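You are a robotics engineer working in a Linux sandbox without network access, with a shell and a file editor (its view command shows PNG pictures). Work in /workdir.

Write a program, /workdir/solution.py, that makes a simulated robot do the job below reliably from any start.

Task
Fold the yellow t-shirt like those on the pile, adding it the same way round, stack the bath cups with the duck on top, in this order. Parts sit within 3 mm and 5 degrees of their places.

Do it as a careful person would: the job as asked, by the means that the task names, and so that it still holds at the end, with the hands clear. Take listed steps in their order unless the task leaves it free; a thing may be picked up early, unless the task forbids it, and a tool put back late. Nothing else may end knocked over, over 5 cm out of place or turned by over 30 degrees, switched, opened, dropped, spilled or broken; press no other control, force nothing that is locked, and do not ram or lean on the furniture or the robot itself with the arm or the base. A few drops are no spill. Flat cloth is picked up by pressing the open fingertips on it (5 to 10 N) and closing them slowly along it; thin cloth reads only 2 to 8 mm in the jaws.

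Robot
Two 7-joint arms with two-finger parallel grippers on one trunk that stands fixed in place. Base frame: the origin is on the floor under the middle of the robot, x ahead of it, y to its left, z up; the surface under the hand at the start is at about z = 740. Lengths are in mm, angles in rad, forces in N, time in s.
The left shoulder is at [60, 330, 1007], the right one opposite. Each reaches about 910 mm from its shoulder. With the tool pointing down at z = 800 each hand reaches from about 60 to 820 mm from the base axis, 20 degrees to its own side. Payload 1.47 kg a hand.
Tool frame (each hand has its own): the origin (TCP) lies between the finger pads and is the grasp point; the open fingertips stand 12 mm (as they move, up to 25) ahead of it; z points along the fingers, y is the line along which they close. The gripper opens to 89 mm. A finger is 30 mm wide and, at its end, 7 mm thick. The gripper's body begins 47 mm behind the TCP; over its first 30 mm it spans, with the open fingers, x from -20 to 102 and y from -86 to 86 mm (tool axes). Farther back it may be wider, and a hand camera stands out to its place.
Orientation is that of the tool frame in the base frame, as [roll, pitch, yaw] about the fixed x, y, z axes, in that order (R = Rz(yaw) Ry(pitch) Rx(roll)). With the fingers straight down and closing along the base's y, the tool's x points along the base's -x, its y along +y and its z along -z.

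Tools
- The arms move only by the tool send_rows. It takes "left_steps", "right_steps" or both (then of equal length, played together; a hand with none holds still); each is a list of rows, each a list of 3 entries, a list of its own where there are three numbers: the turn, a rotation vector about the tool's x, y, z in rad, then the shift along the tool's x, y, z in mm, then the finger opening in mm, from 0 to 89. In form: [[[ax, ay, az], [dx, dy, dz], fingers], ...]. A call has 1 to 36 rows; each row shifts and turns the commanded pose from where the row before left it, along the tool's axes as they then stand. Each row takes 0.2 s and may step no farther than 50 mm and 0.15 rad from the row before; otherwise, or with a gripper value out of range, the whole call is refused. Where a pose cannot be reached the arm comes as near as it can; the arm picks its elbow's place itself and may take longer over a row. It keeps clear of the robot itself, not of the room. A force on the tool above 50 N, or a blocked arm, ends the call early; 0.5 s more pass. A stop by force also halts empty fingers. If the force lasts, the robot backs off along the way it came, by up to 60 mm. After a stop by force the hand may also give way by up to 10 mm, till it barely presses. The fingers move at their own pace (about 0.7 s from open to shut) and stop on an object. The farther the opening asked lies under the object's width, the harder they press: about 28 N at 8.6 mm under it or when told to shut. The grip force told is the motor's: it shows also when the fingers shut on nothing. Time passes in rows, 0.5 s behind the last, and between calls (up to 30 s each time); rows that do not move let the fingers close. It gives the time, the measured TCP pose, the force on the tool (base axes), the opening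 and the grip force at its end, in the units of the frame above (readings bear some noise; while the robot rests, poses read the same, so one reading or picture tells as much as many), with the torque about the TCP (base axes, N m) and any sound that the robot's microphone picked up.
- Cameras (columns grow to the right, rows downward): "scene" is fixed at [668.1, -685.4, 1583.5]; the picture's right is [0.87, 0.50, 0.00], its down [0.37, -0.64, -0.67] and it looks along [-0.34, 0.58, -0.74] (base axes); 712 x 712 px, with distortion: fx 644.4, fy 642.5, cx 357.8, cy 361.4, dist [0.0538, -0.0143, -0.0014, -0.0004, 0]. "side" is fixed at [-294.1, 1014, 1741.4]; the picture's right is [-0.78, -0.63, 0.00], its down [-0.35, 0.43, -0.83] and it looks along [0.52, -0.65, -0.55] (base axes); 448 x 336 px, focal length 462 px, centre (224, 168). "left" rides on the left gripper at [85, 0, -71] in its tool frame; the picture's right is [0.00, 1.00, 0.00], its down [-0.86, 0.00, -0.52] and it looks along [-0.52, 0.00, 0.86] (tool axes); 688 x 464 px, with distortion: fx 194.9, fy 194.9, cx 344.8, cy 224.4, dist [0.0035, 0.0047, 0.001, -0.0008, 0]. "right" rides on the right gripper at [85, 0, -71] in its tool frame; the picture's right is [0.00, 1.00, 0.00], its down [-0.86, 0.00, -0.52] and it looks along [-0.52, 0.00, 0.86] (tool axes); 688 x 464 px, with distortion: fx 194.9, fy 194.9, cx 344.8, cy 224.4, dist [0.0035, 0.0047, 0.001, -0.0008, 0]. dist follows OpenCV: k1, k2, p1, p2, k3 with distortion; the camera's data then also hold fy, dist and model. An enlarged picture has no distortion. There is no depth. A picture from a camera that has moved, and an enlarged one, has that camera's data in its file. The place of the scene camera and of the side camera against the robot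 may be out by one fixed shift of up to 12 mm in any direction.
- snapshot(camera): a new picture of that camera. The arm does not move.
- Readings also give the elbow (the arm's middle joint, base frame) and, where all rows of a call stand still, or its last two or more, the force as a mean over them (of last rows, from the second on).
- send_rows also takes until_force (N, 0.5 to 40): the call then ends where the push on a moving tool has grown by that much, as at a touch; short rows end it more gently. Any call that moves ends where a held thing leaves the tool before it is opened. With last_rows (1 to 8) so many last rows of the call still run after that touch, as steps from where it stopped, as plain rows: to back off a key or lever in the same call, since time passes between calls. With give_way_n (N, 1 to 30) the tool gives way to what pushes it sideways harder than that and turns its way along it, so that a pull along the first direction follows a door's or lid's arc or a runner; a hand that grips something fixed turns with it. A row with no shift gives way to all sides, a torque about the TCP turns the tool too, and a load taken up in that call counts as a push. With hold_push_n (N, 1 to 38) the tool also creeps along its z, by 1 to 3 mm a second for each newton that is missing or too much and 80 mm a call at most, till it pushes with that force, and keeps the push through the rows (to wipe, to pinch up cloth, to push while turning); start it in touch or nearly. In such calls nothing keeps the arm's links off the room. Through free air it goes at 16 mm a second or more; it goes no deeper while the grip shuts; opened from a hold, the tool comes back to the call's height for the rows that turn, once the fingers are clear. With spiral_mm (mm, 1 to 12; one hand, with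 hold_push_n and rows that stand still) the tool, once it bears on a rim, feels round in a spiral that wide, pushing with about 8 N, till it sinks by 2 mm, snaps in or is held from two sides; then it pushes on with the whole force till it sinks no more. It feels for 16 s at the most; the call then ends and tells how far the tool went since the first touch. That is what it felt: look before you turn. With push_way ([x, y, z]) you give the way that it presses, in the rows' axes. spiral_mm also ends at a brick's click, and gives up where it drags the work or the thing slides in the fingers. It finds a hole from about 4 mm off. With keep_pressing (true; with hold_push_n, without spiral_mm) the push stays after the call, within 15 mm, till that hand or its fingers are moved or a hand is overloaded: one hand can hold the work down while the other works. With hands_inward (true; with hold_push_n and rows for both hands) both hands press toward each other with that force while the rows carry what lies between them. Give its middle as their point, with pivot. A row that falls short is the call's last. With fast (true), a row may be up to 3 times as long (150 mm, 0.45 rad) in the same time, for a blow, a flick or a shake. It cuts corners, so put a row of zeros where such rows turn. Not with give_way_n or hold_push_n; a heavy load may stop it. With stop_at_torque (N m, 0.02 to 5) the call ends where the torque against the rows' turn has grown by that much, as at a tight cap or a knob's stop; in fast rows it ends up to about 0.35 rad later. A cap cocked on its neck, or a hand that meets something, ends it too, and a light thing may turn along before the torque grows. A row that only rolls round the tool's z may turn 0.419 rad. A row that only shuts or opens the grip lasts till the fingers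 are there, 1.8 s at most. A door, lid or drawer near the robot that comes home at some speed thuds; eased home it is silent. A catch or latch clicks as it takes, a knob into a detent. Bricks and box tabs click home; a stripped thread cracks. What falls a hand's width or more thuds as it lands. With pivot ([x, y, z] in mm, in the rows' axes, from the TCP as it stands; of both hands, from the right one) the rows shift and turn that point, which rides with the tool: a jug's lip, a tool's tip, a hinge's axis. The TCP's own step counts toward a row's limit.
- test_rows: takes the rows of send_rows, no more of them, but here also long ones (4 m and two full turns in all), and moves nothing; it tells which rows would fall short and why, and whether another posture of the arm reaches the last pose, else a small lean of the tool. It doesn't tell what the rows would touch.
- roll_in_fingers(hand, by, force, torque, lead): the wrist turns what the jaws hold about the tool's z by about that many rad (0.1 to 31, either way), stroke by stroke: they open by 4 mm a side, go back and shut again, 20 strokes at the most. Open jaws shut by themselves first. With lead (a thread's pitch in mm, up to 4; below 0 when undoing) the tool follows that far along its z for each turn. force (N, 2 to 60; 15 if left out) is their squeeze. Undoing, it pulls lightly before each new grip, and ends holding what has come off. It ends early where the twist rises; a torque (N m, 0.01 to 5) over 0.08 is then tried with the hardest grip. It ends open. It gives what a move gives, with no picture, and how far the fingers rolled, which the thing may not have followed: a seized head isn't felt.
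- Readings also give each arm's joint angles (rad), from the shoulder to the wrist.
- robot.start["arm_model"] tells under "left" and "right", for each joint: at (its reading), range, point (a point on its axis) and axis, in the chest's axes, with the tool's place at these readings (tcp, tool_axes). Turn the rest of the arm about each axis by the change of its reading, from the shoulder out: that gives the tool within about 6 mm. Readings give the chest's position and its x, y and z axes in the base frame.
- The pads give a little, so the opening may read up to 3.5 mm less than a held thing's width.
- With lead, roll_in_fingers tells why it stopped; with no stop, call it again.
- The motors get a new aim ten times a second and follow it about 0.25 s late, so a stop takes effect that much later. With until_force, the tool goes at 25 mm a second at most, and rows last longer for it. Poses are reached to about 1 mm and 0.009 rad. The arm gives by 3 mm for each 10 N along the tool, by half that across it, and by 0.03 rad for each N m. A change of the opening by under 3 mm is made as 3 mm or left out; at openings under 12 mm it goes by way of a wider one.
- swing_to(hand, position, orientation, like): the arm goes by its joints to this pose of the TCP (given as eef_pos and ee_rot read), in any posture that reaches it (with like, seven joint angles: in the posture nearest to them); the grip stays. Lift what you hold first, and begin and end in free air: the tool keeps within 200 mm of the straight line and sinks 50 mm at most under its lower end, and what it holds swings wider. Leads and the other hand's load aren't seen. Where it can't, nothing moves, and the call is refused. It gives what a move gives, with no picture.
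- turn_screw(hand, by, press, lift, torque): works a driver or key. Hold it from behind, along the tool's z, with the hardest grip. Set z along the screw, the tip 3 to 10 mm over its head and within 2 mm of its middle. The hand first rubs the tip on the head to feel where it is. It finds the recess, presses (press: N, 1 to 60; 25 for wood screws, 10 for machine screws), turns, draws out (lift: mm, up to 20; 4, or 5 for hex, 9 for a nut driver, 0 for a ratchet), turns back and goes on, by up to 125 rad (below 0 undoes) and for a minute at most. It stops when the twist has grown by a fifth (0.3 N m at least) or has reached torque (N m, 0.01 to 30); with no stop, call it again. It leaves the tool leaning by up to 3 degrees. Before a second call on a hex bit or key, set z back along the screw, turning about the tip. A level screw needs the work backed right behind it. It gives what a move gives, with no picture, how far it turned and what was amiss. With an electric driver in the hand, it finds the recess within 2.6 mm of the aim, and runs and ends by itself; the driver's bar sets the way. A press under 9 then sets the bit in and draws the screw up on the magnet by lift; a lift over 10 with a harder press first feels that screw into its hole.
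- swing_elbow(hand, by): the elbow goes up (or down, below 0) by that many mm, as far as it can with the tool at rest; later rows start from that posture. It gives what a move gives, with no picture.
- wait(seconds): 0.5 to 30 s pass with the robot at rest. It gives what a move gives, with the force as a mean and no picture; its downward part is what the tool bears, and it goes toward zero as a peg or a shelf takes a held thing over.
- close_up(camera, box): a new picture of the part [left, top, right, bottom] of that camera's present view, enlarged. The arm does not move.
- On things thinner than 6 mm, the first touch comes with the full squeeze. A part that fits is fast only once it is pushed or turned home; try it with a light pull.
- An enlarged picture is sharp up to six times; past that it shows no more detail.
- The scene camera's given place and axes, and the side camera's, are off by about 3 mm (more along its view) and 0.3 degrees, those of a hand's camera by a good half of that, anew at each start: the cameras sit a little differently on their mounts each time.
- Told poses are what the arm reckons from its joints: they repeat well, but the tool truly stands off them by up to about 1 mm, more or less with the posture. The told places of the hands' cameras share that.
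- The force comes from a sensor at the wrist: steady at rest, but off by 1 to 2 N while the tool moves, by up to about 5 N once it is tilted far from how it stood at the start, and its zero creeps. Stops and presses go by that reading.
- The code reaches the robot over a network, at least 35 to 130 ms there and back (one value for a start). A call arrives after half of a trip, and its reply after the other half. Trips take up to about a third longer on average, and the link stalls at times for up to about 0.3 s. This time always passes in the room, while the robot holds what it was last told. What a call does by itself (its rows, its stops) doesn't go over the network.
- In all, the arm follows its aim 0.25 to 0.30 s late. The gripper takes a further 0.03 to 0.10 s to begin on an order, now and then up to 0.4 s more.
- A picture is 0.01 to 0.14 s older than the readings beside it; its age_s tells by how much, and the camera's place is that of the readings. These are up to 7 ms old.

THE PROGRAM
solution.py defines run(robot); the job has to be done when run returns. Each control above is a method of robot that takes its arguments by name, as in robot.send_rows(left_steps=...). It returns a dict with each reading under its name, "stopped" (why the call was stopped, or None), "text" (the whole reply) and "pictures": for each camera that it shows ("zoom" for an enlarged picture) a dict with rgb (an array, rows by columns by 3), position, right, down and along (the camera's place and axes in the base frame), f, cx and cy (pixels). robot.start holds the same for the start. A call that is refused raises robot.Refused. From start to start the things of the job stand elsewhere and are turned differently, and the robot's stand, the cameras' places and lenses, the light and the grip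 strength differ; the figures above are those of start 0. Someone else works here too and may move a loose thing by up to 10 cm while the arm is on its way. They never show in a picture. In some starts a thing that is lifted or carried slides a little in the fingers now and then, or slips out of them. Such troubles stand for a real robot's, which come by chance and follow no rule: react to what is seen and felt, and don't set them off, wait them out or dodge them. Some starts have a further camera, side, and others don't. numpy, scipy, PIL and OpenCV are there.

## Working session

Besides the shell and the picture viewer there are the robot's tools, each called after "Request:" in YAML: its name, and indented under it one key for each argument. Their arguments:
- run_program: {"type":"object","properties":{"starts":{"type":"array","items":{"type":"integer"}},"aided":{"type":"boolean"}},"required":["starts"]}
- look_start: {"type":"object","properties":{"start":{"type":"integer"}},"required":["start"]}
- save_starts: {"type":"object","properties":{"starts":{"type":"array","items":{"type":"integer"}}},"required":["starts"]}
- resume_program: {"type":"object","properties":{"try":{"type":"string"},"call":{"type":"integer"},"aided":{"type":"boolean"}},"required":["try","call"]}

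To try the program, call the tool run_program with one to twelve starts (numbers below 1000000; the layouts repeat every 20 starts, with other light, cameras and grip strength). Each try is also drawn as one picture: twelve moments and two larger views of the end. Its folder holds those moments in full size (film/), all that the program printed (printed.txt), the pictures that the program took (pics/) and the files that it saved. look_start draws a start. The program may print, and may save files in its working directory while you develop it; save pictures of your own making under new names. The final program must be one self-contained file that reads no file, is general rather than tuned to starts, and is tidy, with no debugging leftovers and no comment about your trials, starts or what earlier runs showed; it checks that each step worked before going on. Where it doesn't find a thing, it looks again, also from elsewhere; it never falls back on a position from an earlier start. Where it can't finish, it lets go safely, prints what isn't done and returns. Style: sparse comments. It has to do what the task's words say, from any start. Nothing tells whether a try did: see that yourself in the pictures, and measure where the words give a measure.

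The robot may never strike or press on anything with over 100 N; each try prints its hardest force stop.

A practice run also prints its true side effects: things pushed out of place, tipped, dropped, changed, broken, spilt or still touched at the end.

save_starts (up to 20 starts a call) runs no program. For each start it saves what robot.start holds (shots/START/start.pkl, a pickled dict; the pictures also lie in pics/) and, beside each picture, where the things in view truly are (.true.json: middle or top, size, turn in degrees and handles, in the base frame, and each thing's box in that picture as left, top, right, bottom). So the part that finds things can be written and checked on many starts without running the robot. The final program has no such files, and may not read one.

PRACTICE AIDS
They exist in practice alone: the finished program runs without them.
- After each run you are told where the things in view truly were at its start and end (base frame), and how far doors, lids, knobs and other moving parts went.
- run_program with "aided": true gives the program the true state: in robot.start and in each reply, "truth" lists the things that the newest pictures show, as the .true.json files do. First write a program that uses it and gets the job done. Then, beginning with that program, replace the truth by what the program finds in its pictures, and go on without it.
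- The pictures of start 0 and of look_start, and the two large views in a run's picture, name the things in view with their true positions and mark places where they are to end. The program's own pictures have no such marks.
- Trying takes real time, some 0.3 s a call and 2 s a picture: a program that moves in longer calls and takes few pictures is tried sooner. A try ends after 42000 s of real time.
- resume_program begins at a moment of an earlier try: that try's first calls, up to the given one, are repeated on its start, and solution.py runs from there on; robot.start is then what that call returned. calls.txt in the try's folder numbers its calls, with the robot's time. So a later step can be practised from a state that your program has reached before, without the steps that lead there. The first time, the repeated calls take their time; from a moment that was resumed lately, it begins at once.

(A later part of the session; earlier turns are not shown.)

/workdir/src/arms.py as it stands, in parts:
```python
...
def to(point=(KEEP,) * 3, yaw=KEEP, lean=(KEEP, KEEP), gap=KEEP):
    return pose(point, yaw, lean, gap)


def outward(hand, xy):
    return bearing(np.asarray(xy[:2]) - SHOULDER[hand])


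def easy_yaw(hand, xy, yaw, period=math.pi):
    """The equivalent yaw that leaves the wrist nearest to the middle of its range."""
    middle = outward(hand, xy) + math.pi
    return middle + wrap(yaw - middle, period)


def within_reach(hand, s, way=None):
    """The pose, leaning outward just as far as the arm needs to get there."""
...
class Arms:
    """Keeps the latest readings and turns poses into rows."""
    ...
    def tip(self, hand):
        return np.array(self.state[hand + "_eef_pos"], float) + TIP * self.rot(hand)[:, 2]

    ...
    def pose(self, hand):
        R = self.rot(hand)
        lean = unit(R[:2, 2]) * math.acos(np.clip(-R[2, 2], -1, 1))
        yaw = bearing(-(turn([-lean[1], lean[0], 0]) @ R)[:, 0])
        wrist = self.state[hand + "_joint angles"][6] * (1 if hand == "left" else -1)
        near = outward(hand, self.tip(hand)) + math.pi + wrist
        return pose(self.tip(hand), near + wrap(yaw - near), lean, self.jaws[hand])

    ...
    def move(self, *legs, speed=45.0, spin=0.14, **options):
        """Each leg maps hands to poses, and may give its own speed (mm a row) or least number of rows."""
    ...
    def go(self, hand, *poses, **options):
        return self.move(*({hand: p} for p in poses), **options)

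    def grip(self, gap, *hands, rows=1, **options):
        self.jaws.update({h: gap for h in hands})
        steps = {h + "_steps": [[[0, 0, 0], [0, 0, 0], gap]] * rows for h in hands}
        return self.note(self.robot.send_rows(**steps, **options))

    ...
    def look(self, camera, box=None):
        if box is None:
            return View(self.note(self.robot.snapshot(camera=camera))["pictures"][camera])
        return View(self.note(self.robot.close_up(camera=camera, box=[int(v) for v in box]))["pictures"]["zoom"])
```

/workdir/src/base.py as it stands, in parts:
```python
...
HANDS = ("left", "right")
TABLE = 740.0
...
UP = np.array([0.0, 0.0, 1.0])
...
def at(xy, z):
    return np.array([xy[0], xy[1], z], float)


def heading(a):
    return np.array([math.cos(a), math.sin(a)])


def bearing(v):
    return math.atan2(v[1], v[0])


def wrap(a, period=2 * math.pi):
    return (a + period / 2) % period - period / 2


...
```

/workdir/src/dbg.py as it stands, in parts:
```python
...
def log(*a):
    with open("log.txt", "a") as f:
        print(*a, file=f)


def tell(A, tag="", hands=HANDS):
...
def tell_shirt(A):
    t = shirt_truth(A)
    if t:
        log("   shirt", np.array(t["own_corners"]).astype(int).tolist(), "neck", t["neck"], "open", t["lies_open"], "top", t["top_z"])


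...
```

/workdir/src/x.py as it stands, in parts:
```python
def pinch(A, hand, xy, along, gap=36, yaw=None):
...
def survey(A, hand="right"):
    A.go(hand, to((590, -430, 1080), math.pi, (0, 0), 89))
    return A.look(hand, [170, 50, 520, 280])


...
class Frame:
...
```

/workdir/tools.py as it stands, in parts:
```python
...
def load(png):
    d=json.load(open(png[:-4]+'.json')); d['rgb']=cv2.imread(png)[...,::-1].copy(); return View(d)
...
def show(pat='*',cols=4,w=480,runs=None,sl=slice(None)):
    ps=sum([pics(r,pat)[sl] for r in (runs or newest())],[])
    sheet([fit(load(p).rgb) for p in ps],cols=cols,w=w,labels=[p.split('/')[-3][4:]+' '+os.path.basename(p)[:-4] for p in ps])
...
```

View /workdir/v/a.jpg

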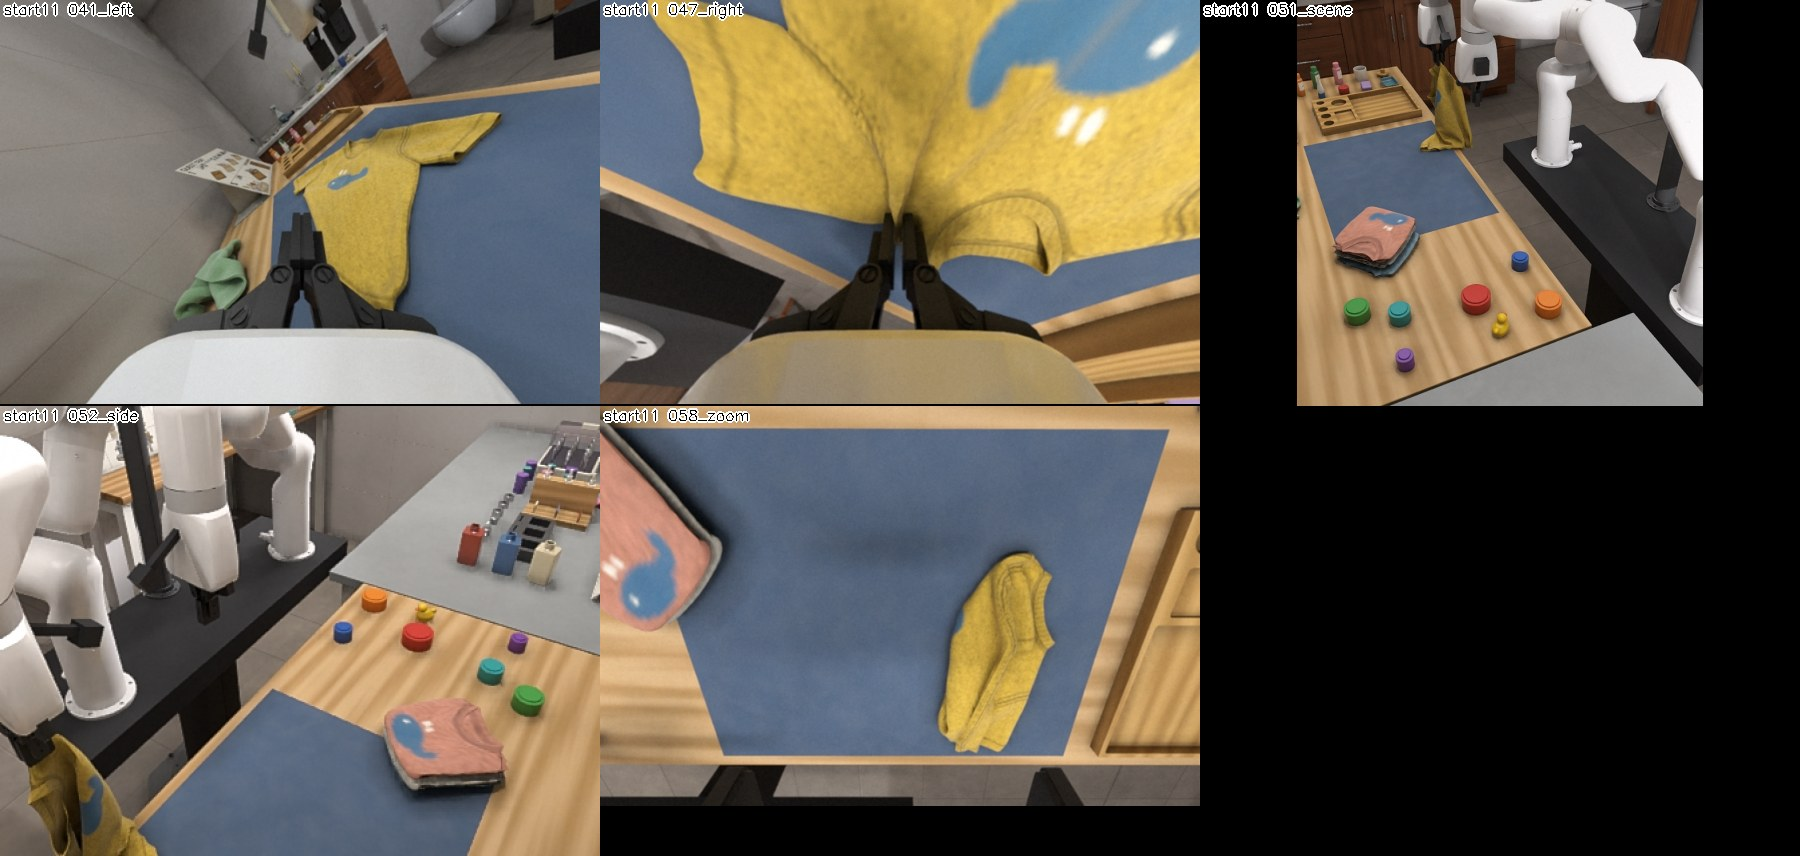

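```bash
cd /workdir; ls; cat mk.sh logs.sh; cat tools.py; for f in base arms dbg x e; do echo "=== $f"; cat src/$f.py; done
```

```text
__pycache__
logs.sh
mk.sh
pics
runs
shots
solution.py
src
start0
tools.py
v
#!/bin/bash
# mk.sh part... -> solution.py
cd /workdir; : > solution.py
for p in "$@"; do cat src/$p.py >> solution.py; done
python3 -m py_compile solution.py
#!/bin/bash
# logs of the newest run number
cd /workdir; n=$(ls runs | tail -1 | cut -d_ -f1)
for d in runs/${n}_*; do echo "== $d"; cut -c1-${1:-200} $d/log.txt; tail -${2:-6} $d/printed.txt | cut -c1-200; done
import sys,json,glob,os,pickle
exec(open('/workdir/src/base.py').read())
np.set_printoptions(precision=1, suppress=True, linewidth=200)
def load(png):
    d=json.load(open(png[:-4]+'.json')); d['rgb']=cv2.imread(png)[...,::-1].copy(); return View(d)
def ortho(v,x0,x1,y0,y1,z=740,s=1.0,grid=True):
    # picture: up = +x, left = +y
    xs=np.arange(x1,x0,-s); ys=np.arange(y1,y0,-s)
    P=np.stack(np.broadcast_arrays(xs[:,None],ys[None],z),-1)
    im=v.sample(P).copy()
    if grid:
        for x in range(int(np.ceil(x0/100))*100,int(x1),100):
            for y in range(int(np.ceil(y0/100))*100,int(y1),100):
                c=(int((y1-y)/s),int((x1-x)/s)); cv2.drawMarker(im,c,(255,255,255),cv2.MARKER_CROSS,7,1)
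        for x in range(int(np.ceil(x0/100))*100,int(x1),100): cv2.putText(im,str(x),(0,int((x1-x)/s)),0,0.4,(255,0,0))
        for y in range(int(np.ceil(y0/100))*100,int(y1),100): cv2.putText(im,str(y),(int((y1-y)/s)-12,10),0,0.4,(255,0,0))
    return im
def sheet(ims,out='v/a.jpg',cols=3,w=520,labels=None):
    ims=[cv2.resize(i,(w,int(i.shape[0]*w/i.shape[1])),interpolation=cv2.INTER_AREA) for i in ims]
    if labels:
        for i,l in zip(ims,labels): cv2.putText(i,str(l),(3,14),0,0.5,(255,255,255),3);cv2.putText(i,str(l),(3,14),0,0.5,(0,0,0),1)
    rows=[]
    for k in range(0,len(ims),cols):
        r=ims[k:k+cols]; h=max(i.shape[0] for i in r)
        r=[np.pad(i,((0,h-i.shape[0]),(0,0),(0,0))) for i in r]
        r+= [np.zeros_like(r[0])]*(cols-len(r)); rows.append(np.hstack(r))
    cv2.imwrite('/workdir/'+out,np.vstack(rows)[...,::-1],[cv2.IMWRITE_JPEG_QUALITY,88])
def last(k=-1): return sorted(glob.glob('/workdir/runs/*'))[k]
def pics(run=None,pat='*'): return [p for p in sorted(glob.glob((run or last())+f'/pics/{pat}.png')) if not os.path.basename(p).startswith('000')]
if __name__=='__main__':
    # tools.py run pattern cols width
    a=sys.argv[1:]+[None]*4
    run=last() if a[0] in (None,'-') else glob.glob(f'/workdir/runs/{a[0]}*')[0]
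    ps=pics(run,a[1] or '*')
    sheet([load(p).rgb for p in ps],cols=int(a[2] or 4),w=int(a[3] or 400),labels=[os.path.basename(p)[:-4] for p in ps])
def newest():
    n=os.path.basename(last()).split('_')[0]
    return sorted(glob.glob(f'/workdir/runs/{n}_*'))
def show(pat='*',cols=4,w=480,runs=None,sl=slice(None)):
    ps=sum([pics(r,pat)[sl] for r in (runs or newest())],[])
    sheet([fit(load(p).rgb) for p in ps],cols=cols,w=w,labels=[p.split('/')[-3][4:]+' '+os.path.basename(p)[:-4] for p in ps])
def fit(im):
    h,w=im.shape[:2]
    return im if h<w*0.8 else np.pad(im,((0,0),(int(w*0.24),)*2,(0,0)))
=== base
import math

import cv2
import numpy as np
from scipy import ndimage
from scipy.spatial.transform import Rotation

HANDS = ("left", "right")
TABLE = 740.0
TIP = 25.0
SHOULDER = {"left": np.array([60.0, 330.0]), "right": np.array([60.0, -330.0])}
UP = np.array([0.0, 0.0, 1.0])


def unit(v):
    v = np.asarray(v, float)
    return v / max(np.linalg.norm(v), 1e-9)


def at(xy, z):
    return np.array([xy[0], xy[1], z], float)


def heading(a):
    return np.array([math.cos(a), math.sin(a)])


def bearing(v):
    return math.atan2(v[1], v[0])


def wrap(a, period=2 * math.pi):
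    return (a + period / 2) % period - period / 2


def turn(v):
    return Rotation.from_rotvec(v).as_matrix()


def rotvec(R):
    return Rotation.from_matrix(R).as_rotvec()


def frame(yaw, lean):
    """Fingers down and turned by yaw, then leaning toward the vector lean by its length."""
    return turn([lean[1], -lean[0], 0]) @ turn(UP * yaw) @ np.diag([-1.0, 1.0, -1.0])


def pose(point, yaw, lean=(0, 0), gap=None):
    """Fingertip point, yaw, lean and opening as one vector; nan keeps the present value."""
    return np.array([*point, yaw, *lean, gap], float)


class View:
    """A picture with its camera."""

    def __init__(self, pic):
        self.rgb = np.asarray(pic["rgb"])
        self.origin = np.array(pic["position"], float)
        self.axes = np.array([unit(pic[k]) for k in ("right", "down", "along")])
        self.K = np.array([[pic["f"], 0, pic["cx"]], [0, pic.get("fy", pic["f"]), pic["cy"]], [0, 0, 1.0]])
        self.dist = np.array(pic.get("dist", np.zeros(5)), float)

    def pixels(self, points):
        c = (np.asarray(points, float) - self.origin) @ self.axes.T
        z = np.maximum(c[..., 2], 1e-3)
        x, y = np.clip(c[..., 0] / z, -3, 3), np.clip(c[..., 1] / z, -3, 3)
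        k1, k2, p1, p2, k3 = self.dist
        r2 = x * x + y * y
        g = 1 + r2 * (k1 + r2 * (k2 + r2 * k3))
        u = x * g + 2 * p1 * x * y + p2 * (r2 + 2 * x * x)
        v = y * g + p1 * (r2 + 2 * y * y) + 2 * p2 * x * y
        return np.stack([self.K[0, 0] * u + self.K[0, 2], self.K[1, 1] * v + self.K[1, 2]], -1)

    def rays(self, pixels):
        n = cv2.undistortPoints(np.asarray(pixels, float).reshape(-1, 1, 2), self.K, self.dist)[:, 0]
        return np.c_[n, np.ones(len(n))] @ self.axes

    def on_level(self, pixels, z):
        d = self.rays(pixels)
        return self.origin + d * ((z - self.origin[2]) / d[:, 2:])

    def sample(self, points, image=None):
        uv = self.pixels(points).astype(np.float32)
        return cv2.remap(self.rgb if image is None else image, uv[..., 0], uv[..., 1], cv2.INTER_LINEAR)
=== arms


KEEP = np.nan


def to(point=(KEEP,) * 3, yaw=KEEP, lean=(KEEP, KEEP), gap=KEEP):
    return pose(point, yaw, lean, gap)


def outward(hand, xy):
    return bearing(np.asarray(xy[:2]) - SHOULDER[hand])


def easy_yaw(hand, xy, yaw, period=math.pi):
    """The equivalent yaw that leaves the wrist nearest to the middle of its range."""
    middle = outward(hand, xy) + math.pi
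    return middle + wrap(yaw - middle, period)


def within_reach(hand, s, way=None):
    """The pose, leaning outward just as far as the arm needs to get there."""
    s = s.copy()
    shoulder = at(SHOULDER[hand], 1007)
    for _ in range(130):
        axis = frame(s[3], s[4:6])[:, 2]
        d = s[:3] - 272 * axis - shoulder
        along = d @ axis
        if math.hypot(along, np.linalg.norm(d - along * axis) - 76) < 637:
            break
        s[4:6] += 0.01 * (heading(outward(hand, s)) if way is None else way)
    return s


class Arms:
    """Keeps the latest readings and turns poses into rows."""

    def __init__(self, robot):
        self.robot = robot
        self.state = dict(robot.start)
        self.jaws = {h: 0.0 if self.state[h + "_grasp_force"] > 5 else min(89.0, self.opening(h)) for h in HANDS}

    def note(self, reply):
        self.state.update(reply)
        return reply

    def rot(self, hand):
        return Rotation.from_euler("xyz", self.state[hand + "_ee_rot"]).as_matrix()

    def tip(self, hand):
        return np.array(self.state[hand + "_eef_pos"], float) + TIP * self.rot(hand)[:, 2]

    def force(self, hand):
        return np.array(self.state[hand + "_wrist_force"], float)

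    def opening(self, hand):
        return float(self.state[hand + "_opening"])

    def pose(self, hand):
        R = self.rot(hand)
        lean = unit(R[:2, 2]) * math.acos(np.clip(-R[2, 2], -1, 1))
        yaw = bearing(-(turn([-lean[1], lean[0], 0]) @ R)[:, 0])
        wrist = self.state[hand + "_joint angles"][6] * (1 if hand == "left" else -1)
        near = outward(hand, self.tip(hand)) + math.pi + wrist
        return pose(self.tip(hand), near + wrap(yaw - near), lean, self.jaws[hand])

    def rows(self, hand, track):
        p, R = np.array(self.state[hand + "_eef_pos"], float), self.rot(hand)
        rows = []
        for s in track:
            S = frame(s[3], s[4:6])
            q = s[:3] - TIP * S[:, 2]
            rows.append([rotvec(R.T @ S).tolist(), (R.T @ (q - p)).tolist(), float(np.clip(s[6], 0, 89))])
            p, R = q, S
        return rows

    def move(self, *legs, speed=45.0, spin=0.14, **options):
        """Each leg maps hands to poses, and may give its own speed (mm a row) or least number of rows."""
        hands = [h for h in HANDS if any(h in leg for leg in legs)]
        now = {h: self.pose(h) for h in hands}
        tracks = {h: [] for h in hands}
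        for leg in legs:
            goal = {h: within_reach(h, np.where(np.isnan(leg[h]), now[h], leg[h])) if h in leg else now[h] for h in hands}
            step = {h: goal[h] - now[h] for h in hands}
            count = leg.get("rows", 1)
            for d in step.values():
                angle = math.hypot(d[3], np.linalg.norm(d[4:6])) + 0.3 * min(abs(d[3]), np.linalg.norm(d[4:6]))
                far = np.linalg.norm(d[:3]) + TIP * np.linalg.norm(d[4:6])
                count = max(count, math.ceil(far / leg.get("speed", speed)), math.ceil(angle / spin))
            for h in hands:
                tracks[h] += [now[h] + step[h] * (i + 1) / count for i in range(count)]
                now[h] = tracks[h][-1]
        rows = {h + "_steps": self.rows(h, tracks[h]) for h in hands}
        self.jaws.update({h: now[h][6] for h in hands})
        for i in range(0, len(tracks[hands[0]]), 36):
            reply = self.note(self.robot.send_rows(**{k: r[i:i + 36] for k, r in rows.items()}, **options))
            self.arrived = all(np.linalg.norm(self.tip(h) - tracks[h][i:i + 36][-1][:3]) < 8 for h in hands)
            if reply["stopped"] or not self.arrived:
                break
        return reply

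    def go(self, hand, *poses, **options):
        return self.move(*({hand: p} for p in poses), **options)

    def grip(self, gap, *hands, rows=1, **options):
        self.jaws.update({h: gap for h in hands})
        steps = {h + "_steps": [[[0, 0, 0], [0, 0, 0], gap]] * rows for h in hands}
        return self.note(self.robot.send_rows(**steps, **options))

    def wait(self, seconds):
        return self.note(self.robot.wait(seconds=seconds))

    def look(self, camera, box=None):
        if box is None:
            return View(self.note(self.robot.snapshot(camera=camera))["pictures"][camera])
        return View(self.note(self.robot.close_up(camera=camera, box=[int(v) for v in box]))["pictures"]["zoom"])
=== dbg


import time
np.set_printoptions(precision=1, suppress=True, linewidth=200)
T0 = time.time()


def log(*a):
    with open("log.txt", "a") as f:
        print(*a, file=f)


def tell(A, tag="", hands=HANDS):
    s = A.state
    out = f"[{time.time()-T0:.0f}|{s['t']:.1f}] {tag}"
    for h in hands:
        p = A.pose(h)
        out += f" {h[0].upper()}{p[:3].round().astype(int)} y{p[3]:.2f} l{np.linalg.norm(p[4:6]):.2f} o{A.opening(h):.1f} f{A.force(h)}"
    if s.get("stopped"):
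        out += " STOP " + str(s["stopped"])[:90]
    log(out)


def shirt_truth(A):
    for t in A.state.get("truth", []):
        if t["name"].startswith("yellow"):
            return t


def tell_shirt(A):
    t = shirt_truth(A)
    if t:
        log("   shirt", np.array(t["own_corners"]).astype(int).tolist(), "neck", t["neck"], "open", t["lies_open"], "top", t["top_z"])


def note_all():
    plain = Arms.note
    def note(self, reply):
        r = plain(self, reply)
        odd = [f"{k}: {v}" for k, v in reply.items() if "short" in k or "sound" in k or "heard" in k]
        if odd:
            log("   !", str(odd)[:300])
        return r
    Arms.note = note
    plain_move = Arms.move
    def move(self, *legs, **o):
        r = plain_move(self, *legs, **o)
        if not self.arrived and not o.get("until_force"):
            tell(self, "NOT ARRIVED")
            log("     ", [l for l in r["text"].split("\n") if not l.startswith(("left_", "right_", "chest", "t:"))])
        return r
    Arms.move = move


note_all()
=== x


def pinch(A, hand, xy, along, gap=36, yaw=None):
    if yaw is None:
        yaw = easy_yaw(hand, xy, bearing(along) - math.pi / 2)
    way = heading(yaw) * np.sign(heading(yaw) @ heading(outward(hand, xy)))
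    s = within_reach(hand, to(at(xy, 780), yaw, (0, 0), gap), way)
    A.go(hand, to(at(xy, 830), yaw, s[4:6], gap), to(at(xy, 762), lean=s[4:6]))
    A.go(hand, to(at(xy, 735)), until_force=4)
    tell(A, "touch", [hand])
    A.grip(0, hand)
    tell(A, "shut", [hand])


def survey(A, hand="right"):
    A.go(hand, to((590, -430, 1080), math.pi, (0, 0), 89))
    return A.look(hand, [170, 50, 520, 280])


def own(A):
    return np.array(shirt_truth(A)["own_corners"])[:, :2]


def pair(x, z, y, w):
    return {"left": to((x, y, z), lean=(0, 0)), "right": to((x, y - w, z), lean=(0, 0))}


def let_go(A, *hands):
    A.grip(40, *hands)
    A.move({h: to(A.tip(h) + 80 * UP) for h in hands})


class Frame:
    def __init__(self, neck, v):
        self.o, self.v = np.array(neck, float), unit(v)
        self.u = np.array([self.v[1], -self.v[0]])

    def __call__(self, u, v):
        return self.o + u * self.u + v * self.v


def arc(a, b, height, end=750, n=6):
    a, b = np.asarray(a, float)[:2], np.asarray(b, float)[:2]
    out = []
    for t in np.arange(1, n + 1) / n:
        s = (1 - math.cos(math.pi * t)) / 2
        out.append(at(a + s * (b - a), 743 + (end - 743) * s + height * math.sin(math.pi * t)))
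    return out


def peek(A, c=(500, -436)):
    A.go("right", to(A.tip("right") + 60 * UP), to((c[0] + 70, c[1], 1000), math.pi, (0, 0), 89))
    return A.look("right", [170, 50, 520, 280])


def carry(A, a, b, height, end=752):
    n = unit(np.subtract(b, a))
    pinch(A, "right", a + 8 * n, n, gap=30)
    A.go("right", *[to(p) for p in arc(a + 8 * n, b - 12 * n, height, end)])
    A.grip(24, "right")
    peek(A)
    tell_shirt(A)
=== e


def run(robot):
    A = Arms(robot)
    F = Frame((426.75, -563), (0.728, 0.686))
    A.go("right", to((420, -520, 900)))
    pinch(A, "left", F(-108, 322), F.u, gap=30)
    A.look("left")
    pinch(A, "right", F(-78, 42), F.u, gap=34)
    A.look("right")
    l, r = A.pose("left"), A.pose("right")
    w = np.linalg.norm((l - r)[:2])
    rot = wrap(math.pi / 2 - bearing(l - r))
    log(w, rot)
    def two(x, z, dx=0, dz=0):
        return {"left": to((x + dx, -290, z + dz), l[3] + rot, (0, 0)), "right": to((x, -290 - w, z), r[3] + rot, (0, 0))}
    A.move({"left": to(at(l, 850)), "right": to(at(r, 850))}, two(400, 1080))
    tell(A, "both"); tell_shirt(A)
    A.move(two(320, 1060), two(320, 990))
    A.look("scene"); A.look("side")
    A.move(two(430, 860, 0, 20), two(590, 770, 10, 30), two(615, 755, 0, 40), two(615, 752, -25, 28), two(615, 752, -38, 2))
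    tell(A, "laid"); tell_shirt(A)
    A.grip(24, *HANDS)
    A.move({h: to(A.tip(h) + 80 * UP) for h in HANDS}, {"left": to((380, -100, 950), lean=(0, 0)), "right": to((590, -430, 1080), math.pi, (0, 0), 89)})
    survey(A)
    tell(A, "end"); tell_shirt(A)
```

View /workdir/start0/pics/000_scene.png

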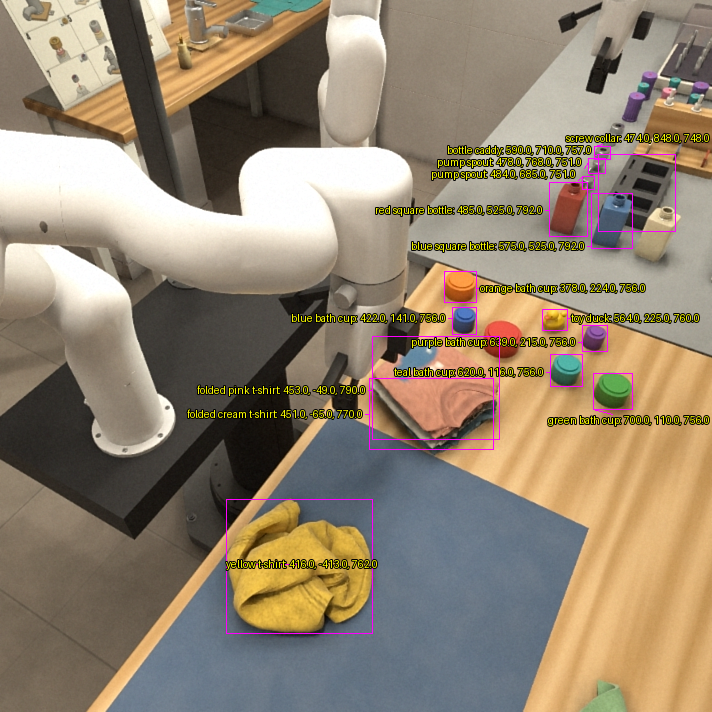

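```bash
cd /workdir; python3 - <<'E'
import re
s=open('src/x.py').read()
a=s.index('def pinch'); b=s.index('def survey')
s=s[:a]+'''def pinch(A, hand, xy, along, gap=30, level=TABLE, force=4):
    yaw = easy_yaw(hand, xy, bearing(along) - math.pi / 2)
    lean = within_reach(hand, to(at(xy, level + 20), yaw, (0, 0), gap))[4:6]
    if np.linalg.norm(lean) > 0.1:
        middle = outward(hand, xy) + math.pi
        yaw = middle + np.clip(yaw - middle, -0.4, 0.4)
        lean = within_reach(hand, to(at(xy, level + 20), yaw, (0, 0), gap), -heading(yaw))[4:6]
    assert np.linalg.norm(lean) < 0.9
    A.go(hand, to(at(xy, level + 100), yaw, lean, gap), to(at(xy, level + 24), lean=lean))
    assert A.arrived
    A.go(hand, to(at(xy, level - 8)), until_force=force)
    tell(A, "touch", [hand])
    A.grip(0, hand)
    tell(A, "shut", [hand])


'''+s[b:]
open('src/x.py','w').write(s)
E
cat > src/e.py <<'E'


def run(robot):
    A = Arms(robot)
    F = Frame((426.75, -563), (0.728, 0.686))
    A.go("right", to((420, -520, 900)))
    pinch(A, "left", F(-111, 330), F.v)
    A.look("left")
    pinch(A, "right", F(-192, 103), F.u)
    A.look("right")
    l, r = A.pose("left"), A.pose("right")
    w = np.linalg.norm((l - r)[:2])
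    a = heading(0.17); b = heading(0.17 + math.pi / 2)
    rot = wrap(bearing(b) - bearing(l - r))
    log(w, rot)
    end = np.array([625, -275])
    def two(back, z, dz=42, da=0):
        p = end - back * a
        return {"left": to(at(p, z), l[3] + rot, (0, 0)), "right": to(at(p - b * math.sqrt(w * w - dz * dz - da * da) + da * a, z + dz), r[3] + rot, (0, 0))}
    A.move({"left": to(at(l, 880)), "right": to(at(r, 880))}, two(250, 1140))
    tell(A, "both"); tell_shirt(A)
    A.move(two(350, 1130), two(350, 1050))
    A.look("scene"); A.look("side")
    A.move(two(200, 880, 35, 15), two(50, 775, 15, 38), two(0, 748, 2, 42))
    tell(A, "laid"); tell_shirt(A)
    A.grip(24, *HANDS)
    A.move({h: to(A.tip(h) + 80 * UP) for h in HANDS}, {"left": to((380, -100, 950), lean=(0, 0)), "right": to((590, -430, 1080), math.pi, (0, 0), 89)})
    survey(A)
    tell(A, "end"); tell_shirt(A)
E
./mk.sh base arms dbg x e
python3 - <<'E'
import json,glob,numpy as np
for k in range(20):
    f=glob.glob(f'/workdir/shots/{k}/pics/*.true.json') or glob.glob(f'/workdir/shots/{k}/*.true.json')
    seen={}
    for g in f:
        d=json.load(open(g))
        for t in (d if isinstance(d,list) else d['things']):
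            if 'folded' in t['name']: seen[t['name']]=t
    if k==0: print(seen)
    print(k,[(n.split()[1],[round(x) for x in t.get('middle',t.get('top'))],t.get('turn',t.get('turn_deg'))) for n,t in seen.items()])
E
```

```text
{'folded pink t-shirt': {'name': 'folded pink t-shirt', 'centre': [453.0, -49.0, 790.0], 'size': [163.0, 178.0, 20.0], 'yaw': -110.0, 'tilt': 0, 'foot_top_z': [780.0, 800.0]}, 'folded cream t-shirt': {'name': 'folded cream t-shirt', 'centre': [451.0, -65.0, 770.0], 'size': [163.0, 178.0, 20.0], 'yaw': -108.0, 'tilt': 0, 'foot_top_z': [758.0, 782.0]}}Traceback (most recent call last):
  File "<stdin>", line 10, in <module>
TypeError: 'NoneType' object is not iterable
```

Request:
resume_program:
  try: "007_start11"
  call: 23
  aided: true

```text
start 11: the program ran to its end; ended at 82 s after 18 calls; force stops 0; side effects: none; picture: runs/012_start11/film.png
truly, at the start (base frame, mm): yellow t-shirt middle [412.0, -392.0, 773.0], its own corners (two of the hem, then the upper outer ends) [[467.0, -362.0, 742.0], [420.0, -375.0, 742.0], [335.0, -342.0, 744.0], [445.0, -494.0, 741.0]], the middle of its top edge [334.0, -435.0, 750.0], 24% lying open; orange bath cup middle [364.0, 208.0, 756.0], turned 72.0 degrees; green bath cup middle [740.0, 58.0, 756.0], turned 74.0 degrees; teal bath cup middle [661.0, 102.0, 756.0], turned 116.0 degrees; blue bath cup middle [361.0, 62.0, 756.0], turned 74.0 degrees; purple bath cup middle [684.0, 219.0, 756.0], turned 127.0 degrees; toy duck middle [483.0, 220.0, 760.0], turned -49.0 degrees; red bath cup middle [500.0, 130.0, 756.0], turned 90.0 degrees; folded pink t-shirt middle [629.0, -114.0, 790.0], turned -54.0 degrees; folded cream t-shirt middle [633.0, -121.0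, 770.0], turned -53.0 degrees; folded blue t-shirt middle [634.0, -113.0, 750.0], turned -56.0 degrees; red square bottle middle [485.0, 525.0, 792.0], turned -87.0 degrees
truly, at the end (base frame, mm): yellow t-shirt middle [498.0, -552.0, 753.0], its own corners (two of the hem, then the upper outer ends) [[317.0, -520.0, 764.0], [466.0, -625.0, 765.0], [712.0, -511.0, 751.0], [351.0, -635.0, 741.0]], the middle of its top edge [551.0, -579.0, 741.0], 44% lying open; orange bath cup middle [364.0, 208.0, 756.0], turned 72.0 degrees; green bath cup middle [740.0, 58.0, 756.0], turned 74.0 degrees; teal bath cup middle [661.0, 102.0, 756.0], turned 116.0 degrees; blue bath cup middle [361.0, 62.0, 756.0], turned 74.0 degrees; purple bath cup middle [684.0, 219.0, 756.0], turned 127.0 degrees; toy duck middle [483.0, 220.0, 760.0], turned -49.0 degrees; folded pink t-shirt middle [632.0, -113.0, 790.0], turned -55.0 degrees; folded cream t-shirt middle [632.0, -121.0, 770.0], turned -54.0 degrees; red bath cup middle [500.0, 130.0, 756.0], turned 90.0 degrees; folded blue t-shirt middle [634.0, -112.0, 750.0], turned -56.0 degrees
```

```bash
cd /workdir; ./logs.sh 220 0; python3 -c "
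from tools import *
show(sl=slice(-5,None),cols=3,w=520)"
python3 - <<'E'
import json,glob,numpy as np
for k in range(20):
    f=glob.glob(f'/workdir/shots/{k}/pics/*.true.json') or glob.glob(f'/workdir/shots/{k}/*.true.json')
    seen={}
    for g in f:
        d=json.load(open(g))
        for t in (d if isinstance(d,list) else d['things']):
            if 'folded' in t['name']: seen[t['name']]=t
    for n,t in list(seen.items())[:1]:
        a=np.radians(t['yaw']); c=np.array(t['centre'][:2]); e=np.array([[np.cos(a),np.sin(a)],[-np.sin(a),np.cos(a)]])
        P=np.array([c+sx*81*e[0]+sy*89*e[1] for sx in(-1,1) for sy in(-1,1)])
        print(k,n.split()[1],c,t['yaw']+90,P[P[:,1].argmin()].round())
E
```

```text
== runs/012_start11
[11|58.8] touch L[ 591 -256  752] y2.33 l0.31 o29.9 f[0.4 0.8 0.1] STOP stopped in row 1 (left hand): the force on the tool changed by as much as was asked; the c
[21|60.7] shut L[ 591 -256  751] y2.33 l0.31 o0.0 f[0.4 0.9 0. ]
[45|65.2] touch R[ 371 -353  742] y3.90 l0.01 o29.6 f[-1.   0.9  2.6] STOP stopped in row 1 (right hand): the force on the tool changed by as much as was asked; the 
[53|66.4] shut R[ 371 -353  743] y3.90 l0.00 o2.0 f[ 0.4 -0.2  1.6]
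239.8387523995347 1.3226918375172056
[77|69.8] both L[ 378 -317 1139] y3.65 l0.45 o0.0 f[1.2 1.2 0.1] R[ 417 -552 1181] y5.22 l0.01 o2.0 f[-0.3  0.4 -0.6]
   shirt [[390, -545, 786], [426, -608, 911], [422, -562, 1185], [444, -604, 784]] neck [468.0, -643.0, 991.0] open 0.13 top 1186.0
[115|75.7] laid L[ 625 -273  749] y3.65 l0.47 o0.0 f[ 1.8 -0.1  2.3] R[ 706 -503  750] y5.22 l0.01 o2.0 f[-0.7  0.   0.1]
   shirt [[318, -520, 764], [466, -624, 765], [712, -513, 753], [351, -635, 741]] neck [551.0, -579.0, 741.0] open 0.44 top 784.0
[139|82.4] end L[380 -98 947] y3.65 l0.01 o24.1 f[ 0.2 -0.3 -0.3] R[ 590 -429 1081] y3.14 l0.01 o88.7 f[-0.2 -0.2 -0.1]
   shirt [[317, -520, 764], [466, -625, 765], [712, -511, 751], [351, -635, 741]] neck [551.0, -579.0, 741.0] open 0.44 top 784.0
0 pink [453. -49.] -20.0 [ 509. -156.]
1 pink [585. -51.] 2.0 [ 499. -135.]
2 pink [483. -39.] 9.0 [ 408. -133.]
3 pink [580. -60.] -10.0 [ 654. -155.]
4 pink [507. -43.] -13.0 [ 575. -142.]
5 pink [ 608. -113.] -19.0 [ 666. -219.]
6 pink [468. -34.] 18.0 [ 408. -139.]
7 pink [ 507. -108.] -8.0 [ 584. -201.]
8 pink [562. -34.] 16.0 [ 499. -136.]
9 pink [511. -57.] 6.0 [ 431. -147.]
10 pink [622. -58.] -39.0 [ 640. -177.]
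11 pink [ 629. -114.] 36.0 [ 605. -232.]
12 pink [588. -94.] 25.0 [ 542. -205.]
13 pink [ 603. -121.] -15.0 [ 668. -222.]
14 pink [584. -59.] 19.0 [ 526. -165.]
15 pink [470. -38.] 3.0 [ 385. -124.]
16 pink [532. -22.] 7.0 [ 454. -113.]
17 pink [484. -69.] -22.0 [ 536. -177.]
18 pink [449. -52.] 4.0 [ 366. -139.]
19 pink [ 629. -104.] -1.0 [ 717. -187.]
```

View /workdir/v/a.jpg

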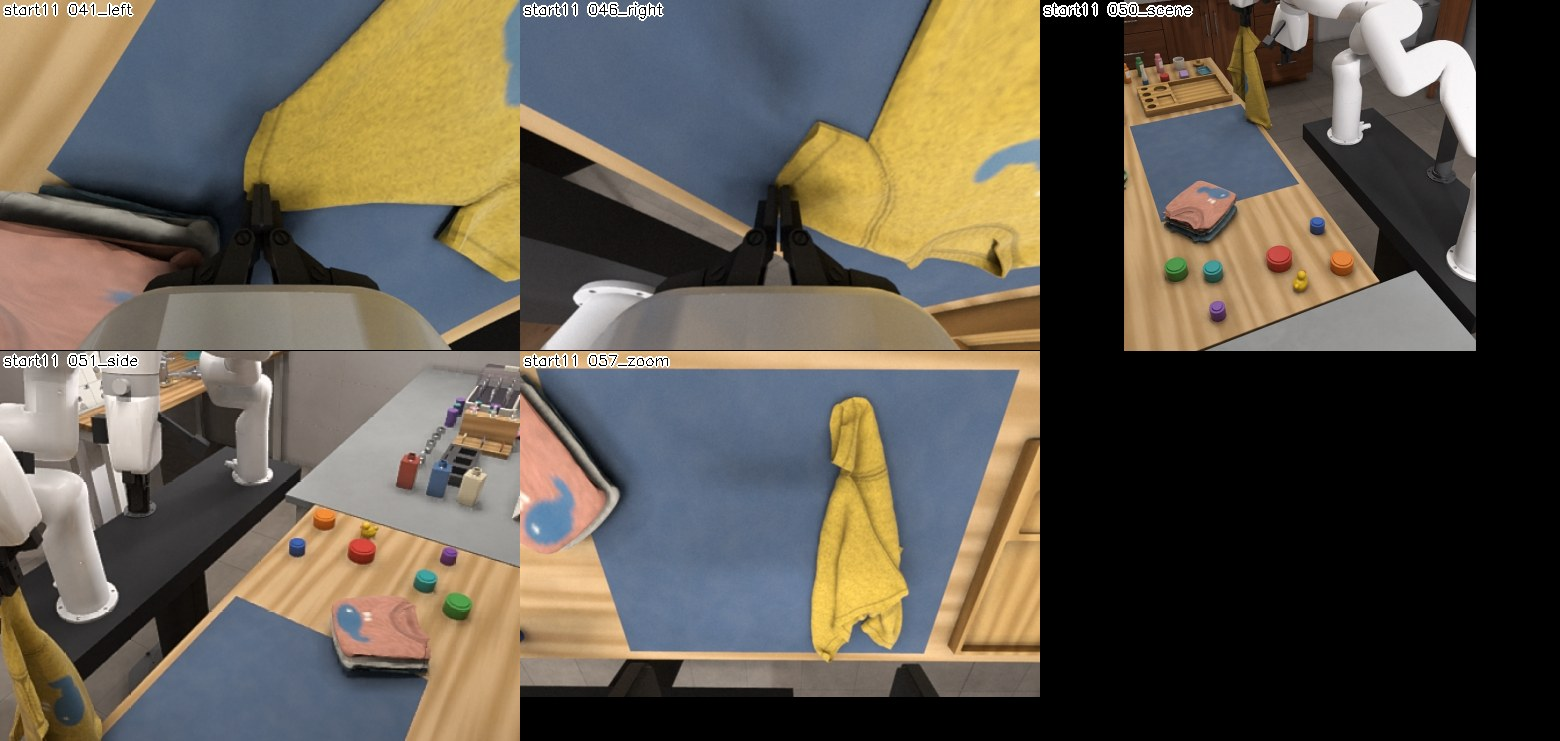

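```bash
cd /workdir; cut -c1-150 runs/007_start11/calls.txt | sed -n 14,30p; cut -c1-200 runs/007_start11/log.txt | tail -12
```

```text
14 34.7 s send_rows
15 34.8 s snapshot
16 38.2 s send_rows
17 41.8 s send_rows
18 45.2 s send_rows
19 46.4 s send_rows
20 47.5 s send_rows
21 50.6 s send_rows
22 52.2 s send_rows
23 52.2 s close_up
24 57.6 s send_rows
25 59.3 s send_rows
26 61.1 s send_rows
27 61.2 s snapshot
28 63.8 s send_rows
29 65.6 s send_rows
30 71.2 s send_rows
[278|59.3] touch L[ 371 -371  745] y0.76 l0.21 o35.7 f[0.2 0.2 0.4] STOP stopped in row 1 (left hand): the force on the tool changed by as much as was asked; the c
[289|61.1] shut L[ 371 -371  745] y0.76 l0.21 o3.1 f[0.4 0.2 0.3]
[321|65.6] touch R[ 623 -639  743] y3.90 l0.00 o36.0 f[ 0.  -0.1  1.6] STOP stopped in row 1 (right hand): the force on the tool changed by as much as was asked; the 
[367|71.2] shut R[ 623 -638  743] y3.90 l0.00 o2.7 f[0.1 0.3 2. ]
[411|76.3] both L[ 400 -201 1099] y3.14 l0.27 o3.1 f[ 0.7  0.1 -0.2] R[ 400 -530 1100] y3.15 l0.00 o2.7 f[-0.4  0.2 -0.3]
   shirt [[402, -466, 856], [395, -248, 836], [402, -199, 1106], [399, -531, 1097]] neck [351.0, -368.0, 1004.0] open 0.24 top 1115.0
[440|79.5] stretch L[ 400 -202 1099] y3.14 l0.27 o3.1 f[ 0.7 -1.3  0. ] R[ 400 -583 1100] y3.14 l0.00 o2.7 f[-0.5  1.8 -0.1] STOP stopped in row 2 (right hand): the force on the tool changed by as muc
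   shirt [[405, -493, 874], [399, -279, 856], [402, -200, 1106], [400, -584, 1098]] neck [342.0, -395.0, 1072.0] open 0.26 top 1115.0
[479|84.2] laid L[ 351 -259  754] y3.14 l0.00 o3.1 f[ 0.8 -1.7  1.1] R[ 348 -638  751] y3.15 l0.01 o2.7 f[-0.4  1.7  0.3]
   shirt [[583, -528, 745], [573, -302, 747], [354, -259, 761], [347, -638, 750]] neck [288.0, -448.0, 740.0] open 0.83 top 768.0
[496|90.6] end L[ 380 -102  950] y3.14 l0.00 o40.1 f[ 0.2 -0.4 -0.1] R[ 590 -430 1080] y3.14 l0.00 o88.7 f[-0.3  0.   0. ]
   shirt [[581, -528, 745], [573, -302, 747], [329, -267, 771], [345, -642, 746]] neck [288.0, -443.0, 721.0] open 0.83 top 771.0
```

```bash
cd /workdir; python3 - <<'E'
s=open('src/e.py').read()
s=s.replace('''    A.go("right", to((420, -520, 900)))
    pinch(A, "left", F(-111, 330), F.v)
    A.look("left")
''','''    A.grip(24, "right")
    A.go("right", to(A.tip("right") + 100 * UP), to((420, -520, 900)))
''').replace('''    A.look("right")
''','').replace("end = np.array([625, -275])","end = np.array([615, -300])")
open('src/e.py','w').write(s)
E
./mk.sh base arms dbg x e
```

```text
(no output)
```

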